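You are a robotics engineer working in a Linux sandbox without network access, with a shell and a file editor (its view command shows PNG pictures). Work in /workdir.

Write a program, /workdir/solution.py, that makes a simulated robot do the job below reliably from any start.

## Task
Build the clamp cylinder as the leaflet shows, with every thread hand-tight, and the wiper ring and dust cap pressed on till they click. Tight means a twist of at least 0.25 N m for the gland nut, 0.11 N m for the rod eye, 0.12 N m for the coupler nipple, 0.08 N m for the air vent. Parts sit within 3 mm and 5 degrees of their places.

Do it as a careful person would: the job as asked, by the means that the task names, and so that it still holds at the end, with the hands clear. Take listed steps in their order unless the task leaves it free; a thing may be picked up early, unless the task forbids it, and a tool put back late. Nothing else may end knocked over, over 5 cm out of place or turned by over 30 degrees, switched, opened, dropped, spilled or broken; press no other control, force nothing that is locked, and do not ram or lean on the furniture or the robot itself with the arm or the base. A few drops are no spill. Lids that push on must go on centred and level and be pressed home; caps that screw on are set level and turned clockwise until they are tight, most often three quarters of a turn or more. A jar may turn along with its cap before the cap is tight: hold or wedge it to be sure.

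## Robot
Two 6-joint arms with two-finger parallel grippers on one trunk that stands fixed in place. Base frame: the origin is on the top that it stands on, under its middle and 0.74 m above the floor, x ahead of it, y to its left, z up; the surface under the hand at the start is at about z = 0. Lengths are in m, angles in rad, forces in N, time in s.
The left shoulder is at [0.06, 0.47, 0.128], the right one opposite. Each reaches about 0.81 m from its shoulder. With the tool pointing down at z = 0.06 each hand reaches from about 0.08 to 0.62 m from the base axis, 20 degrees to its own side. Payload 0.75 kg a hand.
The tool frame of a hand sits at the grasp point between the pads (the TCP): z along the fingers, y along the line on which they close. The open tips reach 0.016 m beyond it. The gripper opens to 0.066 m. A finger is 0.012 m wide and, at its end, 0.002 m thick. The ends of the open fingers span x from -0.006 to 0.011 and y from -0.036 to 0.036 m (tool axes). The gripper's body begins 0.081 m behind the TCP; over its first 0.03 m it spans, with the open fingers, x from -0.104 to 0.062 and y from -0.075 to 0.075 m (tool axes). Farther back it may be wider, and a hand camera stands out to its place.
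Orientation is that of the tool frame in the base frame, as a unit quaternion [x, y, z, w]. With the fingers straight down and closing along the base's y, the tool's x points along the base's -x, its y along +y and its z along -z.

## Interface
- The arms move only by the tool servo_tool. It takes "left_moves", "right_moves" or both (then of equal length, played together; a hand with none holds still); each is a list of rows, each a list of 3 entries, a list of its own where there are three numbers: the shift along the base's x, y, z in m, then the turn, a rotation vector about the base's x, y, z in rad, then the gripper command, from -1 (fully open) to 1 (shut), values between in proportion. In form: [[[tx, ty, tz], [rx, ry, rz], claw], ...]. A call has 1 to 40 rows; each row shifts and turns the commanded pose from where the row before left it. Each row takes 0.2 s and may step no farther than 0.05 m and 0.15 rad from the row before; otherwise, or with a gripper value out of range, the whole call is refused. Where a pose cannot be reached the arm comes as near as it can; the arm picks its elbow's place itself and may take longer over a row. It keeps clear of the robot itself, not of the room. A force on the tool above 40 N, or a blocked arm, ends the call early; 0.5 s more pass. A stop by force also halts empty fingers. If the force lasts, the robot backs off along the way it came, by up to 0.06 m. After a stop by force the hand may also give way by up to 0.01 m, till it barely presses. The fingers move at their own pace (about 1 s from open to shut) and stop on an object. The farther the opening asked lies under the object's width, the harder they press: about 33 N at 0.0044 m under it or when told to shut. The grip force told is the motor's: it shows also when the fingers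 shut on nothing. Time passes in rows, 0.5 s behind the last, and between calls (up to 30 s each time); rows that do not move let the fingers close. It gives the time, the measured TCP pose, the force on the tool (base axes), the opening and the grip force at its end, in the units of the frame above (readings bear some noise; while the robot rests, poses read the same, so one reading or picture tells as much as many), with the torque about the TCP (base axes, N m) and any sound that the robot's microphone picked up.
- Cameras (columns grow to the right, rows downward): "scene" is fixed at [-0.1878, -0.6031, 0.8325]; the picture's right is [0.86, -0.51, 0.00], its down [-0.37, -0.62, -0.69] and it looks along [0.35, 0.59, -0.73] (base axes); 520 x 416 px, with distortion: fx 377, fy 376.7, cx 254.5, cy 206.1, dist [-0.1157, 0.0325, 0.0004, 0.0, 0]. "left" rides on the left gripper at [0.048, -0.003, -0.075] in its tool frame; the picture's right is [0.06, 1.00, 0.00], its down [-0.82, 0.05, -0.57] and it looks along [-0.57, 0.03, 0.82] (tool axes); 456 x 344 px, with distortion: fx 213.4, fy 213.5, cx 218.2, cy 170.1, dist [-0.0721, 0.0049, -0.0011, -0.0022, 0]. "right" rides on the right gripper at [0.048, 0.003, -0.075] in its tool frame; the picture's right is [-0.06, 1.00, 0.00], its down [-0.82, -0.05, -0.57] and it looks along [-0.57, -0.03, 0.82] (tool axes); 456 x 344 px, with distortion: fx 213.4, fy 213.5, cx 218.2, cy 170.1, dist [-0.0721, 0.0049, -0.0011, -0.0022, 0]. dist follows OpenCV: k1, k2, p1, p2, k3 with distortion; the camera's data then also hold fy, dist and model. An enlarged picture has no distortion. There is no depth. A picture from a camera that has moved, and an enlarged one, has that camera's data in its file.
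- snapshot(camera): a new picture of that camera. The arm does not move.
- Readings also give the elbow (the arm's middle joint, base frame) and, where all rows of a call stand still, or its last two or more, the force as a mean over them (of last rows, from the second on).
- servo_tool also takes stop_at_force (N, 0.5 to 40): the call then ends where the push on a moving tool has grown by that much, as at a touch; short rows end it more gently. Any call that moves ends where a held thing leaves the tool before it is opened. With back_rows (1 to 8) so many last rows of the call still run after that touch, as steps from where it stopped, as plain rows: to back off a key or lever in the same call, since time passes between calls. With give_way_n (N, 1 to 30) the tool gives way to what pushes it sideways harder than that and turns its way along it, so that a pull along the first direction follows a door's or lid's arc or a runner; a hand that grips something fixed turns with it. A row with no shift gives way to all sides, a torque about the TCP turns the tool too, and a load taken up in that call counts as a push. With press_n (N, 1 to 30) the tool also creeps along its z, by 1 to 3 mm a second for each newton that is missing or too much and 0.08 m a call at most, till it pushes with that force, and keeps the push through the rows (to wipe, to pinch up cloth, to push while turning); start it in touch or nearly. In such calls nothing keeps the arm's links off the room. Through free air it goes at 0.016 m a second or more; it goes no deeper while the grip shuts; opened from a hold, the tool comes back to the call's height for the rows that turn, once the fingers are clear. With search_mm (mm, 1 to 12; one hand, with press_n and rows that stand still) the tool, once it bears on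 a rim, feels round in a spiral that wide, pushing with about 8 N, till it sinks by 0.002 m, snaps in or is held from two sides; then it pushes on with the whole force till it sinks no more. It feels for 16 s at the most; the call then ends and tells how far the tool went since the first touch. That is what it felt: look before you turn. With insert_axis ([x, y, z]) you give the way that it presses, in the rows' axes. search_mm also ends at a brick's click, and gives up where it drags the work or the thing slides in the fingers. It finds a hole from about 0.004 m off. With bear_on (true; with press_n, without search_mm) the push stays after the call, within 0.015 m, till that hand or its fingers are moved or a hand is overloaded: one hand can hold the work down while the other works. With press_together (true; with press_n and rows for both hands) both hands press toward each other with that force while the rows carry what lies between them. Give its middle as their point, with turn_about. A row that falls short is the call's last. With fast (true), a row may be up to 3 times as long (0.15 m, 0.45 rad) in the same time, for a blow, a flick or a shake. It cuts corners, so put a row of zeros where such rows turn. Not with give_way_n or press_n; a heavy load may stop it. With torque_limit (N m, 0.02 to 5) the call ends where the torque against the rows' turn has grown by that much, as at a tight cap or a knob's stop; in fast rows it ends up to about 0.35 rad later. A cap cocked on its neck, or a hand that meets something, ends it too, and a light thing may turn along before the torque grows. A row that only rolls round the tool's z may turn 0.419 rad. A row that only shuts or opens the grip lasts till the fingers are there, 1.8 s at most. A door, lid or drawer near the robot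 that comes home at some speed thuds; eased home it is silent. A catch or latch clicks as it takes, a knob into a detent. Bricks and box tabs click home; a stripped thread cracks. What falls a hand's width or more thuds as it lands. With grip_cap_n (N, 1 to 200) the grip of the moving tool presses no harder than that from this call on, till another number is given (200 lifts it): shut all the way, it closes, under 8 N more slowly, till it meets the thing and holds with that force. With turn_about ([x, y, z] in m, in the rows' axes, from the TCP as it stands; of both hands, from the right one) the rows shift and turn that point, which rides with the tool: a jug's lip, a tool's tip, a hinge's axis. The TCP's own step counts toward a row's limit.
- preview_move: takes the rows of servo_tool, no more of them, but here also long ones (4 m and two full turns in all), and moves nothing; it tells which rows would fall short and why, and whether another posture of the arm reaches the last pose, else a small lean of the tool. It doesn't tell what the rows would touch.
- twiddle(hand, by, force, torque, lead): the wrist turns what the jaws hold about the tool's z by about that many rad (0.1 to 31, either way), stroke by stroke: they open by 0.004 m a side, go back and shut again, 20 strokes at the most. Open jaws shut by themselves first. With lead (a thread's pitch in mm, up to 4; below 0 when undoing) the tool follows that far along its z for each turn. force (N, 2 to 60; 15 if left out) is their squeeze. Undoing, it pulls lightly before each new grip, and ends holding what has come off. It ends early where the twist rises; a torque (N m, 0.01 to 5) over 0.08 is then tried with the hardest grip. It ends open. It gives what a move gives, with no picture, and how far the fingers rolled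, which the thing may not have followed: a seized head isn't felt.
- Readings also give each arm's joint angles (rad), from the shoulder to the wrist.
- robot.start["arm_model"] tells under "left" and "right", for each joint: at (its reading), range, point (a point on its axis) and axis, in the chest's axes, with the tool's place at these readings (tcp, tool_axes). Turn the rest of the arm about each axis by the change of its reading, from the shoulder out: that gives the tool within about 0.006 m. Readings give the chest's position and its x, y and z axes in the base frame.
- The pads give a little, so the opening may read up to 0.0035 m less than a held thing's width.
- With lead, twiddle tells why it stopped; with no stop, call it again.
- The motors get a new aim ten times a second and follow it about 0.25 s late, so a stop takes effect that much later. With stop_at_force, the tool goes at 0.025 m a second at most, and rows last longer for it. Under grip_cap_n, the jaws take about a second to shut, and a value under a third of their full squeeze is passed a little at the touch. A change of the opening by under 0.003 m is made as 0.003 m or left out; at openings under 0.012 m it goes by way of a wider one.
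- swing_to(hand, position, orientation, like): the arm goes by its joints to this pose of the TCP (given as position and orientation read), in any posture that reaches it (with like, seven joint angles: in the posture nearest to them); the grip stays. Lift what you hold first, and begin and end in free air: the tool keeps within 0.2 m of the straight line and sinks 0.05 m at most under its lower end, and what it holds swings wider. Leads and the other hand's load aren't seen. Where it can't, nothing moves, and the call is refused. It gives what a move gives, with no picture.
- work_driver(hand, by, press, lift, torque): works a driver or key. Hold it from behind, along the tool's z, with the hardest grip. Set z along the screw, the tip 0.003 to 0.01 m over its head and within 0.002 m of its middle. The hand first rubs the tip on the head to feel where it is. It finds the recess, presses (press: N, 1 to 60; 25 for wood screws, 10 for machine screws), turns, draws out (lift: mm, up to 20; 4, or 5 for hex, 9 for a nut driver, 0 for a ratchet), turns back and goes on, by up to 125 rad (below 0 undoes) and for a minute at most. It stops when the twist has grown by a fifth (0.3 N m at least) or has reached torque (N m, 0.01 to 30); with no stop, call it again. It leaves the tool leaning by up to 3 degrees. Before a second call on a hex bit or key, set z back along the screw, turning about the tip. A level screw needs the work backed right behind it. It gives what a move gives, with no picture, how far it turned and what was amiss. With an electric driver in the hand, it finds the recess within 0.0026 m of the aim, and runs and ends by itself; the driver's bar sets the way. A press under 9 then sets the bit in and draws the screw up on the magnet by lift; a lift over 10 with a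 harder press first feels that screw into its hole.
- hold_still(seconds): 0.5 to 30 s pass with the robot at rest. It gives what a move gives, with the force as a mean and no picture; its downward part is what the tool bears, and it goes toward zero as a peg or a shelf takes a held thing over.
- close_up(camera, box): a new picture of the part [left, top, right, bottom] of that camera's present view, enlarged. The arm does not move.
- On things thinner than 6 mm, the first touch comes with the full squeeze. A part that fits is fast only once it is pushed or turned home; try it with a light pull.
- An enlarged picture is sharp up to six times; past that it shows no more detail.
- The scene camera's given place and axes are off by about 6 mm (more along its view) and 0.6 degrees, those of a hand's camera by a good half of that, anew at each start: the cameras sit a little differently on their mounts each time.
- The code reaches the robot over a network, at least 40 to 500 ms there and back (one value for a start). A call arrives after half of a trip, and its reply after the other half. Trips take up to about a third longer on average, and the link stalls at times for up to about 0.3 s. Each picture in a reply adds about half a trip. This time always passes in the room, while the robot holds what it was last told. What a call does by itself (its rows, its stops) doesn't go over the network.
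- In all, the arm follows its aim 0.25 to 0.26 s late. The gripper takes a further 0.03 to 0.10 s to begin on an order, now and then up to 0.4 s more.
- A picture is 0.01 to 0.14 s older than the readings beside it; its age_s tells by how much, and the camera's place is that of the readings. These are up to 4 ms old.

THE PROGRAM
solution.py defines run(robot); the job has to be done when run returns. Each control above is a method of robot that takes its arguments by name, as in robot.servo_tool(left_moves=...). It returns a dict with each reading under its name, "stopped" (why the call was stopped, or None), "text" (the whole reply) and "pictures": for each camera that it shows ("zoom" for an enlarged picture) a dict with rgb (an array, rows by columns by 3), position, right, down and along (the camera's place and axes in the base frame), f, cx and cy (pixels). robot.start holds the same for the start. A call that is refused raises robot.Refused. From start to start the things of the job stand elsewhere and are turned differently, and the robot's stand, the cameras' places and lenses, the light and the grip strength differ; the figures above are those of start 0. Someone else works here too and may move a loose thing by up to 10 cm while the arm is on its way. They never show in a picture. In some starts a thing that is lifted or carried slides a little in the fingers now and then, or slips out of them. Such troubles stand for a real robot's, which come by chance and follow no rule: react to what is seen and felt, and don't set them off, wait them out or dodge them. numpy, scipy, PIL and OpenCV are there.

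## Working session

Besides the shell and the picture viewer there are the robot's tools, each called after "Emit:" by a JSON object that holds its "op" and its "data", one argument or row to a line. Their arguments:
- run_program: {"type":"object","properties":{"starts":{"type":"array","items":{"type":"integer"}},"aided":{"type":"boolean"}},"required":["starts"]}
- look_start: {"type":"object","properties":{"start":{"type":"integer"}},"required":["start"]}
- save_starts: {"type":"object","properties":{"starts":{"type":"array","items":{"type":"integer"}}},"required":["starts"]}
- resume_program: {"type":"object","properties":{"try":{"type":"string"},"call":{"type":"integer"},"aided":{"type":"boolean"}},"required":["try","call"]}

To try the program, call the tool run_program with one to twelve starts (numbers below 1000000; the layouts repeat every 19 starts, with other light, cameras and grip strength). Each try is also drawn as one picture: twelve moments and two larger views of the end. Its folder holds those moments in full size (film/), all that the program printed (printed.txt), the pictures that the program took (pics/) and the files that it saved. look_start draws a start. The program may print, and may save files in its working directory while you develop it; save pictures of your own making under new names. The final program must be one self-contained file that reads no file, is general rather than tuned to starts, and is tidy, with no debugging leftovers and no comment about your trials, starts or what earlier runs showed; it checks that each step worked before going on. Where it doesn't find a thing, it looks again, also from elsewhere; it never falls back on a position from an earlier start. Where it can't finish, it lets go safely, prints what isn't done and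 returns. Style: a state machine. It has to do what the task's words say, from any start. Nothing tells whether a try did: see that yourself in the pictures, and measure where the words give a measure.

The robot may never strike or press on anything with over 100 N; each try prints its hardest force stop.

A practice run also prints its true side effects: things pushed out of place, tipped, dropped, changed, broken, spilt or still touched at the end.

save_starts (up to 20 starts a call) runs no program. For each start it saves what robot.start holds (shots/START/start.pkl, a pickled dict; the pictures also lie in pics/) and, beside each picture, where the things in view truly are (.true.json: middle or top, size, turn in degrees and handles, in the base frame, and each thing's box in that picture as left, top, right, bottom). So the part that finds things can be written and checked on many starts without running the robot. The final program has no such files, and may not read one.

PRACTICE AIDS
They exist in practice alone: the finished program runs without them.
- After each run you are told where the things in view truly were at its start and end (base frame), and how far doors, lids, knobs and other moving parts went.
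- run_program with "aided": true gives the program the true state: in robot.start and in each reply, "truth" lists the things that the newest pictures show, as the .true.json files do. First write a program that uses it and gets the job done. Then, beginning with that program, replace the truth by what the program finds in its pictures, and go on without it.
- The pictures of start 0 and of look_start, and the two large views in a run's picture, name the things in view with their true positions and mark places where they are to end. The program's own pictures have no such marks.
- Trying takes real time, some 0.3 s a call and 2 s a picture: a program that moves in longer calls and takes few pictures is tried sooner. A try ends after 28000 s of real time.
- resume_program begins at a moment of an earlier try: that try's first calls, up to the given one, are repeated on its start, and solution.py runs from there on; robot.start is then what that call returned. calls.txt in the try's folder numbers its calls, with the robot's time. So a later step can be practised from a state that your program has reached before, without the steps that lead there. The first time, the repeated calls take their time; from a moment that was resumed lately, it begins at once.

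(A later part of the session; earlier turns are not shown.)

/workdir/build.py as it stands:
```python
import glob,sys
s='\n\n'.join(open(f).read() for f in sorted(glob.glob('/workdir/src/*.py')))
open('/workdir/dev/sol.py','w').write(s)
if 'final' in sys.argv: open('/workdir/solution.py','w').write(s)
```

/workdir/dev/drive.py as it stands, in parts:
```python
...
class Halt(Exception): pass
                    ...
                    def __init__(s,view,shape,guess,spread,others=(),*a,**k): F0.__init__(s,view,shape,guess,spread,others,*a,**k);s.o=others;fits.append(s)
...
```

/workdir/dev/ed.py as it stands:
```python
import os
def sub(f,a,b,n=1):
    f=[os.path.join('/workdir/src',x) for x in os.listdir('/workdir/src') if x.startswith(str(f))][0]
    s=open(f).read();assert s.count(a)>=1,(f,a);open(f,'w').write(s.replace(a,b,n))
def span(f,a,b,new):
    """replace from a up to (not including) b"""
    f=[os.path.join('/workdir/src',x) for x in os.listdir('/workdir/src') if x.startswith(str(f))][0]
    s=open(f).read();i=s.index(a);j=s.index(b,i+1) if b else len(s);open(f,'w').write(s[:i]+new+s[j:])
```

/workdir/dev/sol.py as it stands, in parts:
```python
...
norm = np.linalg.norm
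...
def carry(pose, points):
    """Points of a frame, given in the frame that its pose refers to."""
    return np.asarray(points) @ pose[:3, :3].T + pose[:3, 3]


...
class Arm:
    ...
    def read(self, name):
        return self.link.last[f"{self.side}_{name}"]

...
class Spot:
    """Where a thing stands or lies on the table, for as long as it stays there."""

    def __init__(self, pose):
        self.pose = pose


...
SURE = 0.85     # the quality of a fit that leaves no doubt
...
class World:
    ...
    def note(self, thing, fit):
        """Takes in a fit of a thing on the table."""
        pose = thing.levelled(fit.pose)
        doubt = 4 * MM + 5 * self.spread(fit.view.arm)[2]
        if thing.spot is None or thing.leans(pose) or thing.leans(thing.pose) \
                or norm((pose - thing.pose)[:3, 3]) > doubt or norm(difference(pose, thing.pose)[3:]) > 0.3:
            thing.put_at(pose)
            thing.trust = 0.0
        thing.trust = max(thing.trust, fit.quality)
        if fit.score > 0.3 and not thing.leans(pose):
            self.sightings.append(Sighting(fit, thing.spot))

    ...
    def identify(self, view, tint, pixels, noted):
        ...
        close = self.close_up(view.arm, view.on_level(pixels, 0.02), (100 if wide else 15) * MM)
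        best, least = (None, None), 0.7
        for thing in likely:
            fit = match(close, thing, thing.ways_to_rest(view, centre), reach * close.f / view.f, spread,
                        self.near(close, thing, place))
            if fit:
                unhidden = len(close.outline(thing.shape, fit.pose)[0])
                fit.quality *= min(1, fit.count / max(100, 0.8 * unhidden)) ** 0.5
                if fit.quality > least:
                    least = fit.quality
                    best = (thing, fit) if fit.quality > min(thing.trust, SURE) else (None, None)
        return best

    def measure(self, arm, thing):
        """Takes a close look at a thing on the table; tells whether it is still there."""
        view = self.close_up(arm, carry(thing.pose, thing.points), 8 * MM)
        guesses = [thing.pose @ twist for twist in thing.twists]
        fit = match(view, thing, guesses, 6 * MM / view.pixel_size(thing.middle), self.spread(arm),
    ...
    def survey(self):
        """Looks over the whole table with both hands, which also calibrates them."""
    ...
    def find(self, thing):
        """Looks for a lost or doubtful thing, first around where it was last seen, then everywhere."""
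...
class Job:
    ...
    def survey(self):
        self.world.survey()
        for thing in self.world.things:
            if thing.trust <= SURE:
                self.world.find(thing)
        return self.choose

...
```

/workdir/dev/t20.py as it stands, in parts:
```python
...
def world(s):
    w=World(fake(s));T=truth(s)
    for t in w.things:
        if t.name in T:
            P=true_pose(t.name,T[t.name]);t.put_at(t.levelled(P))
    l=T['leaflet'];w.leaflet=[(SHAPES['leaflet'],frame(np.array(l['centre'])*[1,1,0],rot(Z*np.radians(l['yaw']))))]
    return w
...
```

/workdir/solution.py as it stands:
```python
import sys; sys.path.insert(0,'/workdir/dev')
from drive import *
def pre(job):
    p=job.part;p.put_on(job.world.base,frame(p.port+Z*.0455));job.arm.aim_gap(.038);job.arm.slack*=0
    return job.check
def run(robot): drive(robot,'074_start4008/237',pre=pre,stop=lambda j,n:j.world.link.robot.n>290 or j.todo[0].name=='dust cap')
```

```bash
cd /workdir/dev; python3 - <<'E'
from ed import *
sub(55,'''    def __init__(self, pose):
        self.pose = pose
''','''    def __init__(self, pose):
        self.pose, self.times_seen = pose, 0
''')
sub(65,'''        thing.trust = max(thing.trust, fit.quality)
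''','''        thing.trust = max(thing.trust, fit.quality)
        thing.spot.times_seen += 1
''')
sub(65,'''                if fit.quality > least:
                    least = fit.quality
                    best = (thing, fit) if fit.quality > min(thing.trust, SURE) else (None, None)
        return best
''','''                if fit.quality > least:
                    best, least = (thing, fit), fit.quality
        thing, fit = best
        if thing and thing.spot:    # only a better fit shows that a thing is somewhere else
            there = norm(carry(fit.pose, thing.centre) - thing.middle) < 0.06
            if fit.quality <= (min(thing.trust, SURE) if there else thing.trust):
                return None, None
        return best
''')
sub(80,'''        self.world.survey()
        for thing in self.world.things:
            if thing.trust <= SURE:
                self.world.find(thing)
''','''        """Looks over the table, and again for each thing that has not been seen twice and clearly."""
        self.world.survey()
        for thing in self.world.things:
            if thing.trust <= SURE or thing.spot.times_seen < 2:
                thing.trust = min(thing.trust, SURE)
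                self.world.find(thing)
''')
s=open('drive.py').read()
if 'times_seen' not in s: open('drive.py','w').write(s+"\nsol.Spot.times_seen=2\n")
E
cd ..; python3 build.py; cd dev; python3 rep6.py 073_start4008 074_start4008 97 | tail -14; grep -n "SURE" ../src/*.py
```

```text
cylinder body [240.7 -68.1  56.6] 1.08
fitting holder [ 106.5 -227.    10. ] 1.16
air vent [ 264.9 -387.1    8.5] 0.96
coupler nipple [232.5 107.4  11. ] 0.97
dust cap [ 343.9 -184.4   11.3] 1.08
piston rod [86.  32.4 79.8] 1.01
stop tube [285.7 183.4  15. ] 1.16
return spring [304.1  84.5  26.5] 1.15
guide bush [217.2 199.4  11. ] 1.1
rod seal [179.9 104.9   4. ] 1.08
gland nut [ 154.6 -356.6   19.5] 0.98
wiper ring [ 93.7 -70.7   6.1] 0.95
rod eye [ 225.3 -215.6   10.9] 1.24
leaflet [484.  94.   0.] -78.0
../src/60_things.py:3:SURE = 0.85     # the quality of a fit that leaves no doubt
../src/65_world.py:119:            if thing.trust > SURE:
../src/65_world.py:126:        if all(thing.trust > SURE for thing in likely):
../src/65_world.py:128:        wide = any(thing.may_lean and thing.trust <= SURE for thing in likely)
../src/65_world.py:142:            if fit.quality <= (min(thing.trust, SURE) if there else thing.trust):
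../src/65_world.py:239:                    if thing.trust > SURE:
../src/80_job.py:58:            if thing.trust <= SURE or thing.spot.times_seen < 2:
../src/80_job.py:59:                thing.trust = min(thing.trust, SURE)
```

```bash
cd /workdir; python3 build.py final; cp solution.py dev/final_076.py; wc -l solution.py; awk 'length>110' solution.py | wc -l; python3 -m pyflakes solution.py 2>&1 | head; python3 -c "import ast;ast.parse(open('solution.py').read());print('ok')"; diff dev/final_073.py solution.py; grep -n "open(\|pickle\|imwrite\|/workdir\|truth" solution.py
```

```text
2166 solution.py
0
python3.13: No module named pyflakes
ok
863c863
<         self.pose = pose
---
>         self.pose, self.times_seen = pose, 0
1206a1207
>         thing.spot.times_seen += 1
1272,1273c1273,1278
<                     least = fit.quality
<                     best = (thing, fit) if fit.quality > min(thing.trust, SURE) else (None, None)
---
>                     best, least = (thing, fit), fit.quality
>         thing, fit = best
>         if thing and thing.spot:    # only a better fit shows that a thing is somewhere else
>             there = norm(carry(fit.pose, thing.centre) - thing.middle) < 0.06
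>             if fit.quality <= (min(thing.trust, SURE) if there else thing.trust):
>                 return None, None
1800a1806
>         """Looks over the table, and again for each thing that has not been seen twice and clearly."""
1803c1809,1810
<             if thing.trust <= SURE:
---
>             if thing.trust <= SURE or thing.spot.times_seen < 2:
>                 thing.trust = min(thing.trust, SURE)
```

Emit:
{"op": "run_program", "data": {
  "starts": [4012,4013,4014,4015,4016,4017,4018,4019,4020,4021,4022,4027]
}}

```text
start 4012: the program ran to its end; ended at 1714 s after 941 calls; force stops 0; side effects: none; picture: runs/076_start4012/film.png
truly, at the start (base frame, m): cylinder body middle [0.12, 0.099, 0.056], turned 79.0 degrees; piston rod middle [0.248, 0.113, 0.08], turned -116.0 degrees; stop tube middle [0.254, 0.195, 0.015], turned 157.0 degrees; return spring middle [0.199, 0.318, 0.027], turned 142.0 degrees; guide bush middle [0.286, 0.46, 0.011], turned 23.0 degrees; rod seal middle [0.097, 0.33, 0.004], turned 89.0 degrees; coupler nipple middle [0.11, -0.309, 0.011], turned -35.0 degrees; air vent middle [0.252, 0.038, 0.009], turned 62.0 degrees; dust cap middle [0.226, -0.218, 0.011], turned 9.0 degrees; gland nut middle [0.148, -0.065, 0.02], turned -61.0 degrees; wiper ring middle [0.263, -0.118, 0.006], turned 118.0 degrees; rod eye middle [-0.002, -0.296, 0.011], turned 94.0 degrees; leaflet middle [0.47, 0.273, 0.133], turned -89.0 degrees; fitting holder middle [0.1, -0.225, 0.01], turned -90.0 degrees
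truly, at the end (base frame, m): cylinder body middle [0.119, 0.103, 0.056], turned 77.0 degrees; piston rod middle [0.116, 0.092, 0.104], turned 49.0 degrees; rod seal middle [0.116, 0.092, 0.124], turned -72.0 degrees; coupler nipple middle [0.133, 0.163, 0.063], turned -1.0 degrees; air vent middle [0.103, 0.033, 0.095], turned 89.0 degrees; dust cap middle [0.133, 0.163, 0.076], turned -34.0 degrees; gland nut middle [0.117, 0.091, 0.119], turned 102.0 degrees; wiper ring middle [0.117, 0.091, 0.139], turned 119.0 degrees; rod eye middle [0.116, 0.092, 0.195], turned -104.0 degrees; leaflet middle [0.47, 0.273, 0.133], turned -89.0 degrees; fitting holder middle [0.1, -0.225, 0.01], turned -90.0 degrees
The cylinder is built.

start 4013: the program ran to its end; ended at 1567 s after 895 calls; force stops 0; side effects: none; picture: runs/076_start4013/film.png
truly, at the start (base frame, m): cylinder body middle [0.048, 0.177, 0.056], turned -81.0 degrees; piston rod middle [0.307, 0.1, 0.08], turned -133.0 degrees; stop tube middle [0.226, 0.18, 0.015], turned -12.0 degrees; return spring middle [0.244, 0.312, 0.027], turned 4.0 degrees; guide bush middle [0.148, 0.28, 0.011], turned 10.0 degrees; rod seal middle [0.185, -0.028, 0.004], turned 64.0 degrees; coupler nipple middle [0.194, -0.444, 0.011], turned -144.0 degrees; air vent middle [0.233, -0.074, 0.009], turned -91.0 degrees; dust cap middle [0.324, -0.259, 0.011], turned -84.0 degrees; gland nut middle [0.273, -0.002, 0.02], turned -167.0 degrees; wiper ring middle [0.389, -0.315, 0.006], turned -151.0 degrees; rod eye middle [0.13, -0.345, 0.011], turned -103.0 degrees; leaflet middle [0.484, 0.212, 0.133], turned -86.0 degrees; fitting holder middle [0.1, -0.225, 0.01], turned -90.0 degrees
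truly, at the end (base frame, m): cylinder body middle [0.051, 0.179, 0.056], turned -80.0 degrees; piston rod middle [0.049, 0.19, 0.104], turned 39.0 degrees; guide bush middle [0.049, 0.19, 0.109], turned -10.0 degrees; rod seal middle [0.049, 0.19, 0.124], turned -108.0 degrees; coupler nipple middle [0.061, 0.117, 0.063], turned -44.0 degrees; air vent middle [0.039, 0.249, 0.095], turned -43.0 degrees; dust cap middle [0.061, 0.117, 0.076], turned -72.0 degrees; gland nut middle [0.049, 0.19, 0.119], turned -72.0 degrees; wiper ring middle [0.049, 0.19, 0.139], turned -121.0 degrees; rod eye middle [0.049, 0.19, 0.195], turned -81.0 degrees; leaflet middle [0.484, 0.212, 0.133], turned -86.0 degrees; fitting holder middle [0.1, -0.225, 0.01], turned -90.0 degrees
pick: the gland nut is not where it was
The cylinder is built.

start 4014: the program ran to its end; ended at 1650 s after 1042 calls; force stops 0; side effects: none; picture: runs/076_start4014/film.png
truly, at the start (base frame, m): cylinder body middle [0.011, 0.162, 0.056], turned 91.0 degrees; piston rod middle [0.141, -0.067, 0.08], turned 33.0 degrees; stop tube middle [0.246, 0.298, 0.015], turned 112.0 degrees; return spring middle [0.114, 0.132, 0.027], turned -107.0 degrees; guide bush middle [0.259, 0.187, 0.011], turned 72.0 degrees; rod seal middle [0.191, 0.067, 0.004], turned 56.0 degrees; coupler nipple middle [0.267, -0.365, 0.011], turned 153.0 degrees; air vent middle [0.207, -0.365, 0.009], turned -77.0 degrees; dust cap middle [0.206, -0.08, 0.011], turned -141.0 degrees; gland nut middle [0.304, -0.148, 0.02], turned 95.0 degrees; wiper ring middle [0.015, -0.226, 0.006], turned 162.0 degrees; rod eye middle [0.22, -0.225, 0.011], turned 90.0 degrees; leaflet middle [0.479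, 0.089, 0.133], turned -97.0 degrees; fitting holder middle [0.1, -0.225, 0.01], turned -90.0 degrees
truly, at the end (base frame, m): cylinder body middle [0.011, 0.167, 0.056], turned 90.0 degrees; piston rod middle [0.011, 0.156, 0.104], turned -103.0 degrees; return spring middle [0.013, 0.155, 0.071], turned 89.0 degrees; rod seal middle [0.011, 0.156, 0.124], turned -96.0 degrees; coupler nipple middle [0.011, 0.229, 0.063], turned -1.0 degrees; air vent middle [0.011, 0.095, 0.095], turned -2.0 degrees; dust cap middle [0.011, 0.229, 0.076], turned 157.0 degrees; gland nut middle [0.011, 0.155, 0.119], turned -114.0 degrees; wiper ring middle [0.011, 0.155, 0.139], turned 149.0 degrees; rod eye middle [0.011, 0.156, 0.195], turned -91.0 degrees; fitting holder middle [0.1, -0.225, 0.01], turned -90.0 degrees
pick: the coupler nipple is not where it was
The cylinder is built.

start 4015: the program ran to its end; ended at 1392 s after 787 calls; force stops 0; side effects: none; picture: runs/076_start4015/film.png
truly, at the start (base frame, m): cylinder body middle [0.274, -0.076, 0.056], turned 122.0 degrees; piston rod middle [0.044, 0.328, 0.08], turned -54.0 degrees; stop tube middle [0.085, 0.16, 0.015], turned 82.0 degrees; return spring middle [0.153, 0.185, 0.027], turned -119.0 degrees; guide bush middle [0.23, 0.213, 0.011], turned 89.0 degrees; rod seal middle [0.15, 0.071, 0.004], turned -134.0 degrees; coupler nipple middle [0.137, -0.262, 0.012], turned -179.0 degrees; air vent middle [0.132, 0.013, 0.009], turned -70.0 degrees; dust cap middle [0.073, -0.156, 0.011], turned -161.0 degrees; gland nut middle [0.193, -0.345, 0.02], turned 13.0 degrees; wiper ring middle [0.005, -0.276, 0.006], turned 90.0 degrees; rod eye middle [0.258, -0.244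, 0.011], turned 11.0 degrees; leaflet middle [0.478, 0.107, 0.133], turned -88.0 degrees; fitting holder middle [0.099, -0.258, 0.01], turned -90.0 degrees
truly, at the end (base frame, m): cylinder body middle [0.272, -0.08, 0.056], turned 122.0 degrees; piston rod middle [0.278, -0.089, 0.104], turned -7.0 degrees; stop tube middle [0.279, -0.089, 0.059], turned -36.0 degrees; return spring middle [0.279, -0.089, 0.071], turned -124.0 degrees; guide bush middle [0.278, -0.089, 0.109], turned 164.0 degrees; rod seal middle [0.278, -0.089, 0.124], turned 105.0 degrees; coupler nipple middle [0.239, -0.026, 0.063], turned -120.0 degrees; air vent middle [0.309, -0.14, 0.095], turned 104.0 degrees; dust cap middle [0.239, -0.026, 0.076], turned -164.0 degrees; gland nut middle [0.278, -0.089, 0.119], turned -159.0 degrees; wiper ring middle [0.278, -0.089, 0.139], turned 45.0 degrees; rod eye middle [0.278, -0.089, 0.195], turned -57.0 degrees; fitting holder middle [0.097, -0.258, 0.01], turned -90.0 degrees
The cylinder is built.

start 4016: the program ran to its end; ended at 1412 s after 844 calls; force stops 0; side effects: none; picture: runs/076_start4016/film.png
truly, at the start (base frame, m): cylinder body middle [0.186, -0.061, 0.056], turned -104.0 degrees; piston rod middle [0.272, 0.357, 0.08], turned 119.0 degrees; stop tube middle [0.16, 0.339, 0.015], turned 101.0 degrees; return spring middle [0.1, 0.261, 0.027], turned 24.0 degrees; guide bush middle [0.265, 0.161, 0.011], turned 42.0 degrees; rod seal middle [0.134, 0.094, 0.004], turned -10.0 degrees; coupler nipple middle [0.252, -0.191, 0.011], turned -166.0 degrees; air vent middle [0.214, -0.216, 0.009], turned 73.0 degrees; dust cap middle [0.085, -0.055, 0.011], turned -147.0 degrees;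 gland nut middle [0.292, -0.079, 0.02], turned -81.0 degrees; wiper ring middle [0.131, -0.334, 0.006], turned -141.0 degrees; rod eye middle [0.004, -0.151, 0.011], turned -95.0 degrees; leaflet middle [0.498, 0.169, 0.133], turned -94.0 degrees; fitting holder middle [0.1, -0.225, 0.01], turned -90.0 degrees
truly, at the end (base frame, m): cylinder body middle [0.183, -0.069, 0.056], turned -104.0 degrees; piston rod middle [0.185, -0.058, 0.104], turned -108.0 degrees; return spring middle [0.185, -0.058, 0.071], turned 42.0 degrees; rod seal middle [0.186, -0.057, 0.124], turned -179.0 degrees; coupler nipple middle [0.167, -0.13, 0.063], turned 119.0 degrees; air vent middle [0.201, 0.0, 0.095], turned 119.0 degrees; dust cap middle [0.167, -0.13, 0.076], turned 90.0 degrees; gland nut middle [0.186, -0.058, 0.119], turned 137.0 degrees; wiper ring middle [0.186, -0.058, 0.139], turned -125.0 degrees; rod eye middle [0.185, -0.058, 0.195], turned 75.0 degrees; leaflet middle [0.498, 0.169, 0.133], turned -94.0 degrees; fitting holder middle [0.1, -0.225, 0.01], turned -90.0 degrees
The cylinder is built.

start 4017: the program ran to its end; ended at 1272 s after 755 calls; force stops 0; side effects: none; picture: runs/076_start4017/film.png
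truly, at the start (base frame, m): cylinder body middle [0.072, 0.209, 0.056], turned -118.0 degrees; piston rod middle [0.185, 0.173, 0.08], turned 6.0 degrees; stop tube middle [0.363, 0.08, 0.015], turned 110.0 degrees; return spring middle [0.289, 0.327, 0.027], turned 108.0 degrees; guide bush middle [0.201, 0.289, 0.011], turned -7.0 degrees; rod seal middle [0.252, 0.126, 0.004], turned 21.0 degrees; coupler nipple middle [0.292, -0.177, 0.011], turned 103.0 degrees; air vent middle [0.239, -0.22, 0.009], turned -103.0 degrees; dust cap middle [0.159, 0.05, 0.011], turned -138.0 degrees; gland nut middle [0.165, -0.05, 0.02], turned -95.0 degrees; wiper ring middle [0.362, -0.179, 0.006], turned -91.0 degrees; rod eye middle [0.035, -0.144, 0.011], turned 164.0 degrees; leaflet middle [0.463, 0.33, 0.133], turned -91.0 degrees
truly, at the end (base frame, m): cylinder body middle [0.07, 0.213, 0.056], turned -118.0 degrees; piston rod middle [0.075, 0.224, 0.104], turned -39.0 degrees; air vent middle [0.103, 0.277, 0.095], turned 28.0 degrees; dust cap middle [0.041, 0.158, 0.076], turned -153.0 degrees; gland nut middle [0.075, 0.224, 0.119], turned 45.0 degrees; wiper ring middle [0.075, 0.224, 0.139], turned -76.0 degrees; rod eye middle [0.075, 0.224, 0.195], turned 61.0 degrees; leaflet middle [0.463, 0.33, 0.133], turned -91.0 degrees
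The cylinder is built.

start 4018: the program ran to its end; ended at 1636 s after 893 calls; force stops 0; side effects: none; picture: runs/076_start4018/film.png
truly, at the start (base frame, m): cylinder body middle [0.252, 0.004, 0.056], turned 139.0 degrees; piston rod middle [0.253, 0.194, 0.08], turned -160.0 degrees; stop tube middle [0.31, 0.168, 0.015], turned -113.0 degrees; return spring middle [0.221, 0.441, 0.027], turned 87.0 degrees; guide bush middle [0.162, 0.14, 0.011], turned 156.0 degrees; rod seal middle [0.363, 0.127, 0.004], turned 114.0 degrees; coupler nipple middle [0.042, -0.081, 0.011], turned 0.0 degrees; air vent middle [0.163, -0.313, 0.009], turned -154.0 degrees; dust cap middle [0.267, -0.279, 0.011], turned 172.0 degrees; gland nut middle [0.317, -0.152, 0.02], turned -37.0 degrees; wiper ring middle [0.263, -0.367, 0.006], turned 65.0 degrees; rod eye middle [0.336, -0.276, 0.011], turned -19.0 degrees; leaflet middle [0.503, 0.3, 0.133], turned -90.0 degrees; fitting holder middle [0.1, -0.175, 0.01], turned -90.0 degrees
truly, at the end (base frame, m): cylinder body middle [0.252, 0.001, 0.056], turned 136.0 degrees; piston rod middle [0.26, -0.006, 0.104], turned 36.0 degrees; stop tube middle [0.261, -0.007, 0.059], turned -79.0 degrees; return spring middle [0.261, -0.007, 0.071], turned 40.0 degrees; guide bush middle [0.26, -0.007, 0.109], turned -56.0 degrees; coupler nipple middle [0.207, 0.045, 0.063], turned 43.0 degrees; air vent middle [0.303, -0.049, 0.095], turned 162.0 degrees; dust cap middle [0.207, 0.045, 0.076], turned -151.0 degrees; gland nut middle [0.26, -0.007, 0.119], turned 117.0 degrees; wiper ring middle [0.26, -0.007, 0.139], turned 110.0 degrees; rod eye middle [0.26, -0.006, 0.195], turned 135.0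 degrees; leaflet middle [0.503, 0.3, 0.133], turned -90.0 degrees
regrip: the hand cannot get at the air vent
The cylinder is built.

start 4019: the program ran to its end; ended at 1357 s after 829 calls; force stops 0; side effects: none; picture: runs/076_start4019/film.png
truly, at the start (base frame, m): cylinder body middle [0.217, 0.006, 0.056], turned -89.0 degrees; piston rod middle [0.222, 0.146, 0.08], turned 176.0 degrees; stop tube middle [0.087, 0.164, 0.015], turned 129.0 degrees; return spring middle [0.172, 0.371, 0.027], turned 107.0 degrees; guide bush middle [0.299, -0.049, 0.011], turned 89.0 degrees; rod seal middle [0.121, -0.048, 0.004], turned 141.0 degrees; coupler nipple middle [0.096, -0.103, 0.011], turned 107.0 degrees; air vent middle [0.273, -0.387, 0.009], turned 112.0 degrees; dust cap middle [0.317, -0.176, 0.011], turned -98.0 degrees; gland nut middle [0.13, -0.338, 0.02], turned 80.0 degrees; wiper ring middle [0.226, -0.198, 0.006], turned 82.0 degrees; rod eye middle [0.233, -0.125, 0.011], turned -57.0 degrees; leaflet middle [0.453, 0.107, 0.133], turned -95.0 degrees; fitting holder middle [0.1, -0.225, 0.01], turned -90.0 degrees
truly, at the end (base frame, m): cylinder body middle [0.222, 0.0, 0.056], turned -92.0 degrees; piston rod middle [0.222, 0.012, 0.104], turned -22.0 degrees; stop tube middle [0.221, 0.012, 0.059], turned 83.0 degrees; guide bush middle [0.222, 0.012, 0.109], turned -173.0 degrees; coupler nipple middle [0.22, -0.062, 0.063], turned 118.0 degrees; air vent middle [0.224, 0.071, 0.095], turned -154.0 degrees; dust cap middle [0.22, -0.062, 0.076], turned -95.0 degrees; gland nut middle [0.222, 0.011, 0.119], turned -108.0 degrees; wiper ring middle [0.222, 0.011, 0.139], turned 93.0 degrees; rod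 eye middle [0.222, 0.012, 0.195], turned -92.0 degrees; leaflet middle [0.453, 0.107, 0.133], turned -95.0 degrees; fitting holder middle [0.1, -0.225, 0.01], turned -90.0 degrees
regrip: the hand cannot get at the rod eye
The cylinder is built.

start 4020: the program ran to its end; ended at 1534 s after 963 calls; force stops 0; side effects: none; picture: runs/076_start4020/film.png
truly, at the start (base frame, m): cylinder body middle [0.086, -0.115, 0.056], turned 11.0 degrees; piston rod middle [0.201, 0.15, 0.08], turned 157.0 degrees; stop tube middle [-0.034, 0.263, 0.015], turned -55.0 degrees; return spring middle [0.279, 0.207, 0.027], turned -59.0 degrees; guide bush middle [-0.007, 0.153, 0.011], turned 108.0 degrees; rod seal middle [0.113, 0.236, 0.004], turned 63.0 degrees; coupler nipple middle [0.251, -0.124, 0.011], turned -59.0 degrees; air vent middle [0.014, -0.344, 0.009], turned 100.0 degrees; dust cap middle [0.083, -0.346, 0.011], turned 6.0 degrees; gland nut middle [0.142, -0.218, 0.02], turned 11.0 degrees; wiper ring middle [0.101, 0.06, 0.006], turned -119.0 degrees; rod eye middle [0.322, -0.173, 0.011], turned 91.0 degrees; leaflet middle [0.449, 0.12, 0.133], turned -86.0 degrees; fitting holder middle [-0.005, -0.279, 0.01], turned -108.0 degrees
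truly, at the end (base frame, m): cylinder body middle [0.084, -0.115, 0.056], turned 9.0 degrees; piston rod middle [0.073, -0.117, 0.104], turned 107.0 degrees; stop tube middle [0.073, -0.117, 0.059], turned -51.0 degrees; guide bush middle [0.073, -0.117, 0.109], turned -162.0 degrees; rod seal middle [0.073, -0.117, 0.124], turned 28.0 degrees; coupler nipple middle [0.146, -0.105, 0.063], turned 179.0 degrees; air vent middle [0.014, -0.126, 0.095], turned -48.0 degrees; dust cap middle [0.146, -0.105, 0.076], turned 22.0 degrees; gland nut middle [0.073, -0.117, 0.119], turned -174.0 degrees; wiper ring middle [0.073, -0.117, 0.139], turned -90.0 degrees; rod eye middle [0.073, -0.117, 0.195], turned -170.0 degrees; leaflet middle [0.449, 0.12, 0.133], turned -86.0 degrees
The cylinder is built.

start 4021: the program ran to its end; ended at 1494 s after 789 calls; force stops 0; side effects: none; picture: runs/076_start4021/film.png
truly, at the start (base frame, m): cylinder body middle [0.128, -0.014, 0.056], turned -97.0 degrees; piston rod middle [0.282, -0.133, 0.08], turned 56.0 degrees; stop tube middle [0.318, 0.03, 0.015], turned -104.0 degrees; return spring middle [0.145, 0.223, 0.027], turned -163.0 degrees; guide bush middle [0.056, 0.257, 0.011], turned 128.0 degrees; rod seal middle [0.247, 0.088, 0.004], turned -54.0 degrees; air vent middle [0.143, -0.192, 0.009], turned 30.0 degrees; dust cap middle [-0.046, -0.316, 0.011], turned -22.0 degrees; gland nut middle [0.232, 0.011, 0.02], turned -53.0 degrees; wiper ring middle [0.282, -0.233, 0.006], turned -9.0 degrees; rod eye middle [-0.045, -0.238, 0.011], turned 103.0 degrees; leaflet middle [0.461, 0.135, 0.133], turned -90.0 degrees; fitting holder middle [0.05, -0.275, 0.01], turned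 -90.0 degrees
truly, at the end (base frame, m): cylinder body middle [0.122, -0.023, 0.056], turned -101.0 degrees; piston rod middle [0.124, -0.011, 0.104], turned -98.0 degrees; return spring middle [0.123, -0.011, 0.071], turned -109.0 degrees; guide bush middle [0.124, -0.012, 0.109], turned 143.0 degrees; rod seal middle [0.124, -0.011, 0.124], turned 56.0 degrees; coupler nipple middle [0.11, -0.085, 0.063], turned -125.0 degrees; air vent middle [0.136, 0.047, 0.095], turned -19.0 degrees; dust cap middle [0.11, -0.085, 0.076], turned -71.0 degrees; gland nut middle [0.124, -0.012, 0.119], turned 126.0 degrees; wiper ring middle [0.124, -0.012, 0.139], turned 27.0 degrees; rod eye middle [0.124, -0.011, 0.195], turned -102.0 degrees; leaflet middle [0.461, 0.135, 0.133], turned -90.0 degrees; fitting holder middle [0.05, -0.275, 0.01], turned -90.0 degrees
The cylinder is built.

start 4022: the program ran to its end; ended at 1627 s after 941 calls; force stops 0; side effects: none; picture: runs/076_start4022/film.png
truly, at the start (base frame, m): cylinder body middle [0.213, -0.006, 0.056], turned 180.0 degrees; piston rod middle [0.277, 0.096, 0.08], turned 48.0 degrees; stop tube middle [0.199, 0.459, 0.015], turned 110.0 degrees; return spring middle [0.072, 0.093, 0.027], turned -47.0 degrees; guide bush middle [0.001, 0.095, 0.011], turned -156.0 degrees; rod seal middle [0.199, 0.193, 0.004], turned -24.0 degrees; coupler nipple middle [0.077, 0.158, 0.011], turned 133.0 degrees; air vent middle [0.254, -0.271, 0.009], turned -154.0 degrees; dust cap middle [0.302, -0.263, 0.011], turned -76.0 degrees; gland nut middle [0.162, -0.136, 0.02], turned 151.0 degrees; wiper ring middle [0.19, -0.23, 0.006], turned 4.0 degrees; rod eye middle [0.128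, -0.233, 0.011], turned 98.0 degrees; leaflet middle [0.438, 0.256, 0.133], turned -96.0 degrees; fitting holder middle [0.05, -0.175, 0.01], turned -90.0 degrees
truly, at the end (base frame, m): cylinder body middle [0.213, -0.008, 0.056], turned 177.0 degrees; piston rod middle [0.225, -0.008, 0.104], turned -27.0 degrees; rod seal middle [0.225, -0.008, 0.124], turned 120.0 degrees; coupler nipple middle [0.151, -0.004, 0.063], turned -151.0 degrees; air vent middle [0.285, -0.011, 0.095], turned 162.0 degrees; dust cap middle [0.151, -0.004, 0.076], turned -54.0 degrees; gland nut middle [0.225, -0.008, 0.119], turned -14.0 degrees; wiper ring middle [0.225, -0.008, 0.139], turned 32.0 degrees; rod eye middle [0.225, -0.008, 0.195], turned -1.0 degrees; leaflet middle [0.438, 0.256, 0.133], turned -96.0 degrees
insert: the wiper ring has slipped from the fingers
check: the wiper ring is not in its place
pick: the rod eye is not where it was
pick: the fingers did not close on the rod eye
regrip: the hand cannot get at the rod eye
The cylinder is built.

start 4027: the program ran to its end; ended at 1396 s after 805 calls; force stops 0; side effects: none; picture: runs/076_start4027/film.png
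truly, at the start (base frame, m): cylinder body middle [0.237, -0.069, 0.056], turned -25.0 degrees; piston rod middle [0.085, 0.034, 0.08], turned 169.0 degrees; stop tube middle [0.286, 0.18, 0.015], turned -157.0 degrees; return spring middle [0.303, 0.082, 0.027], turned 64.0 degrees; guide bush middle [0.219, 0.198, 0.011], turned -122.0 degrees; rod seal middle [0.179, 0.105, 0.004], turned -89.0 degrees; coupler nipple middle [0.232, 0.107, 0.011], turned -32.0 degrees; dust cap middle [0.338, -0.187, 0.011], turned 115.0 degrees; gland nut middle [0.145, -0.355, 0.02], turned 26.0 degrees; wiper ring middle [0.09, -0.068, 0.006], turned -103.0 degrees; rod eye middle [0.219, -0.215, 0.011], turned 35.0 degrees; leaflet middle [0.483, 0.087, 0.133], turned -80.0 degrees; fitting holder middle [0.1, -0.225, 0.01], turned -90.0 degrees
truly, at the end (base frame, m): cylinder body middle [0.236, -0.074, 0.056], turned -28.0 degrees; piston rod middle [0.226, -0.068, 0.104], turned 109.0 degrees; stop tube middle [0.226, -0.069, 0.059], turned 14.0 degrees; return spring middle [0.225, -0.069, 0.071], turned -71.0 degrees; guide bush middle [0.226, -0.068, 0.109], turned -163.0 degrees; rod seal middle [0.226, -0.068, 0.124], turned -150.0 degrees; coupler nipple middle [0.292, -0.103, 0.063], turned 101.0 degrees; air vent middle [0.173, -0.041, 0.095], turned 176.0 degrees; dust cap middle [0.292, -0.103, 0.076], turned 128.0 degrees; gland nut middle [0.226, -0.068, 0.119], turned -164.0 degrees; wiper ring middle [0.226, -0.068, 0.139], turned 150.0 degrees; rod eye middle [0.226, -0.068, 0.195], turned -27.0 degrees; fitting holder middle [0.1, -0.225, 0.01], turned -90.0 degrees
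The cylinder is built.
```

View /workdir/runs/076_start4022/film.png

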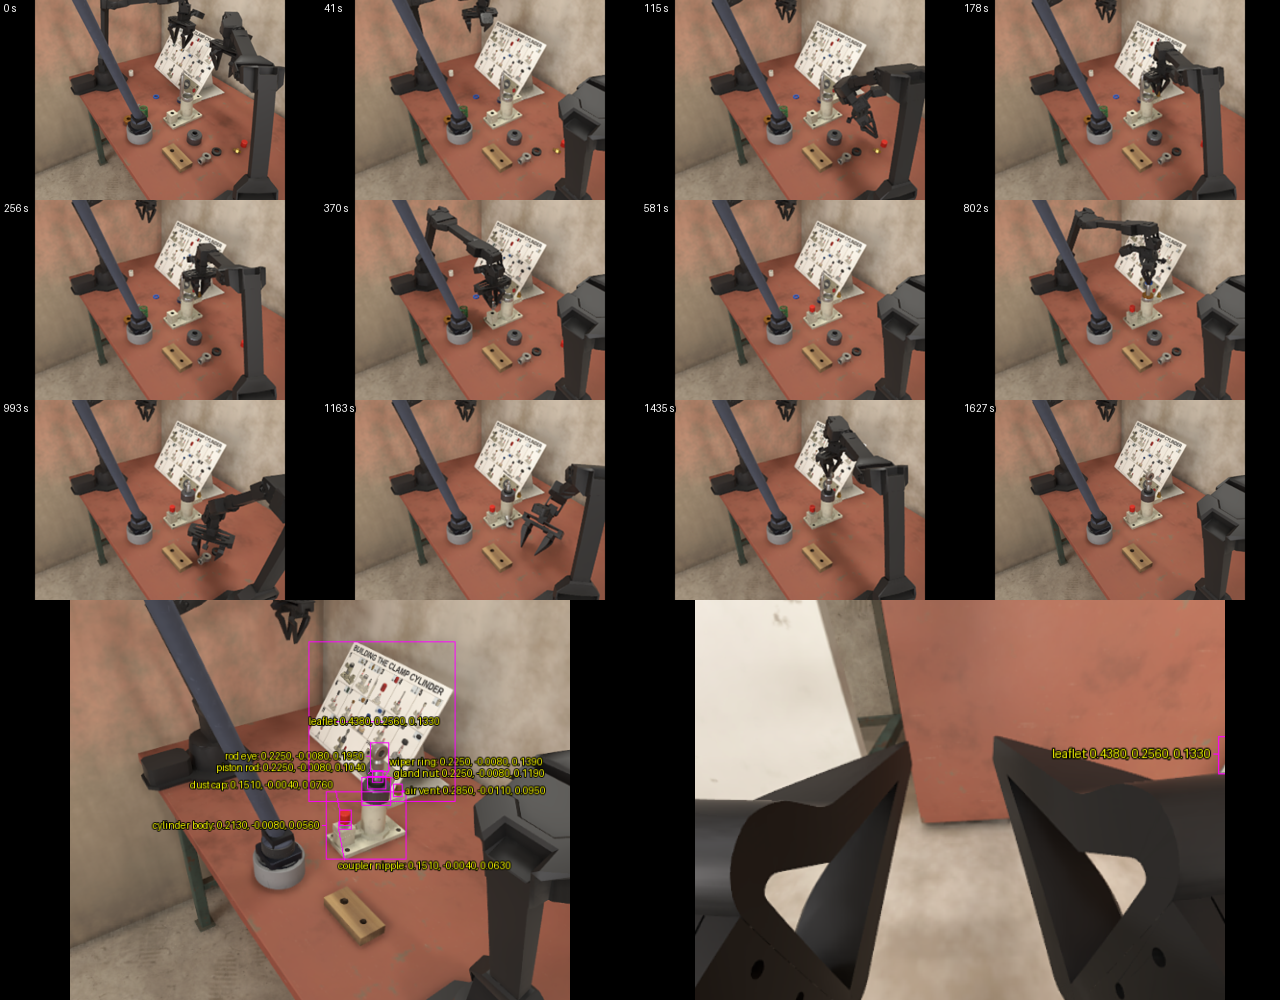

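View /workdir/runs/076_start4017/film.png

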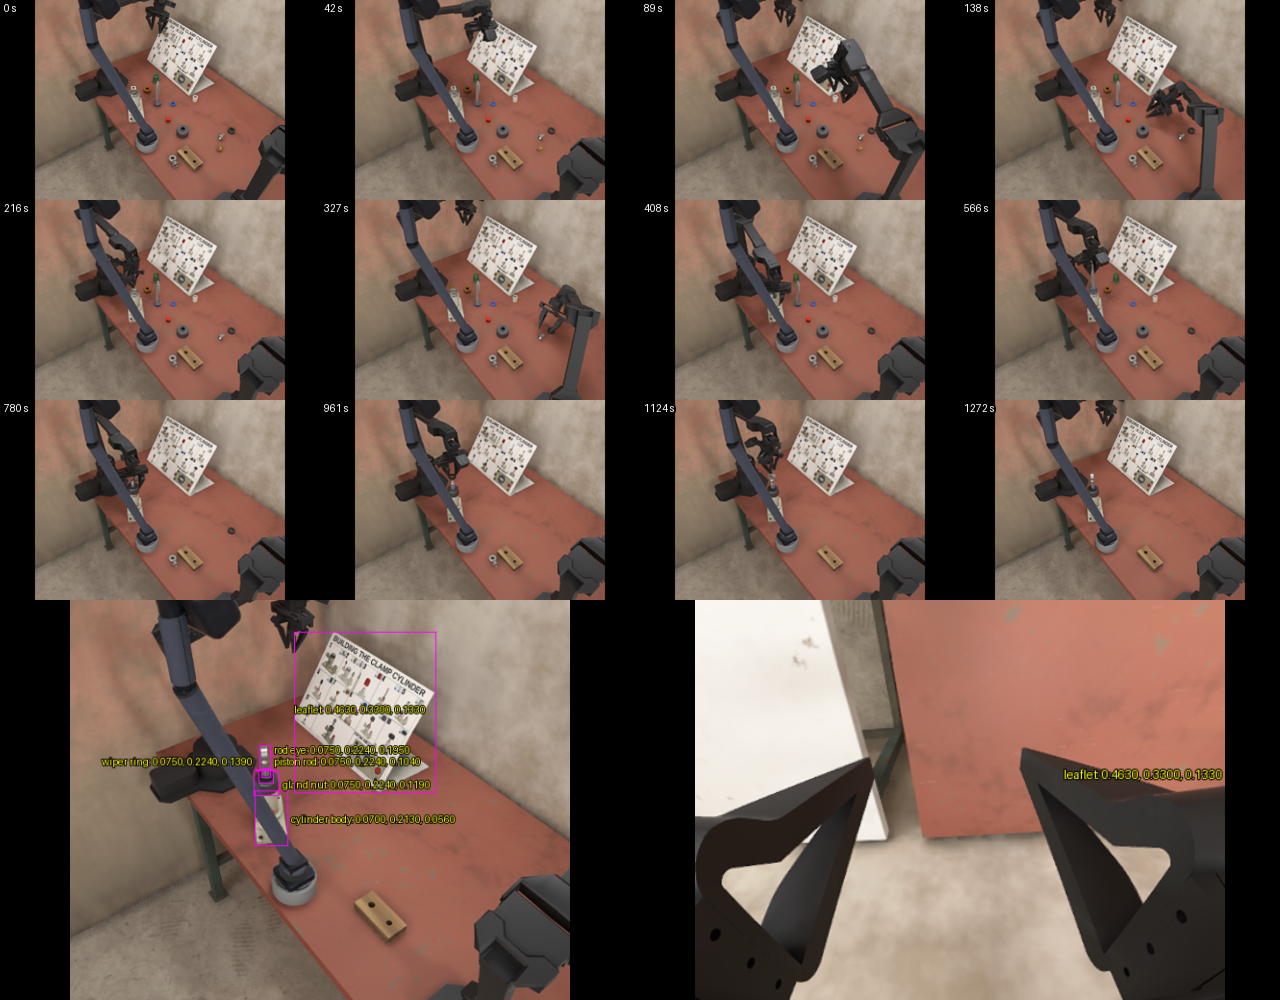

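```bash
cd /workdir; ls runs/076_start4022; head -c 1500 runs/076_start4022/calls.txt; echo; for d in runs/076_*; do echo $d $(grep -ci "click" $d/calls.txt) $(grep -ci "thud" $d/calls.txt) $(grep -ci "crack" $d/calls.txt); done
```

```text
calls.txt
film
film.png
pics
printed.txt
solution.py
1 4.0 s servo_tool
2 8.2 s servo_tool
3 11.7 s servo_tool
4 11.8 s snapshot
5 12.1 s close_up
6 13.6 s close_up
7 14.8 s close_up
8 17.4 s servo_tool
9 17.6 s snapshot
10 17.8 s close_up
11 18.7 s close_up
12 22.7 s servo_tool
13 22.8 s snapshot
14 23.0 s close_up
15 24.0 s close_up
16 25.0 s close_up
17 26.5 s close_up
18 27.9 s close_up
19 28.3 s close_up
20 34.5 s servo_tool
21 34.6 s snapshot
22 35.3 s close_up
23 36.6 s close_up
24 37.5 s close_up
25 37.7 s close_up
26 40.9 s servo_tool
27 41.0 s snapshot
28 42.0 s close_up
29 45.5 s servo_tool
30 45.6 s snapshot
31 49.0 s servo_tool
32 49.1 s snapshot
33 49.3 s close_up
34 49.9 s close_up
35 54.8 s servo_tool
36 54.9 s snapshot
37 58.9 s servo_tool
38 59.0 s snapshot
39 66.9 s servo_tool
40 69.6 s servo_tool
41 69.8 s snapshot
42 73.1 s servo_tool
43 73.2 s snapshot
44 76.8 s servo_tool
45 76.9 s snapshot
46 85.4 s servo_tool
47 85.5 s snapshot
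48 89.4 s servo_tool
49 89.5 s snapshot
50 93.0 s servo_tool
51 93.1 s snapshot
52 96.1 s servo_tool
53 96.2 s snapshot
54 99.8 s servo_tool
55 99.9 s snapshot
56 104.0 s servo_tool
57 104.1 s snapshot
58 115.2 s servo_tool
59 116.9 s servo_tool
60 117.0 s close_up
61 118.8 s servo_tool
62 119.9 s servo_tool
63 120.7 s servo_tool
64 121.7 s servo_tool
65 123.8 s servo_tool
66 123.9 s close_up
67 130.8 s servo_tool
68 130.9 s close_up
69 132.3 s servo_tool
70 133.1 s servo_tool
71 133.9 s servo_tool
72 134.8 s servo_tool
73 135.6 s servo_tool
74 136.4 s servo_tool
75 137.5 s servo
runs/076_start4012 0 0 0
runs/076_start4013 0 0 0
runs/076_start4014 0 0 0
runs/076_start4015 0 0 0
runs/076_start4016 0 0 0
runs/076_start4017 0 0 0
runs/076_start4018 0 0 0
runs/076_start4019 0 0 0
runs/076_start4020 0 0 0
runs/076_start4021 0 0 0
runs/076_start4022 0 0 0
runs/076_start4027 0 0 0
```

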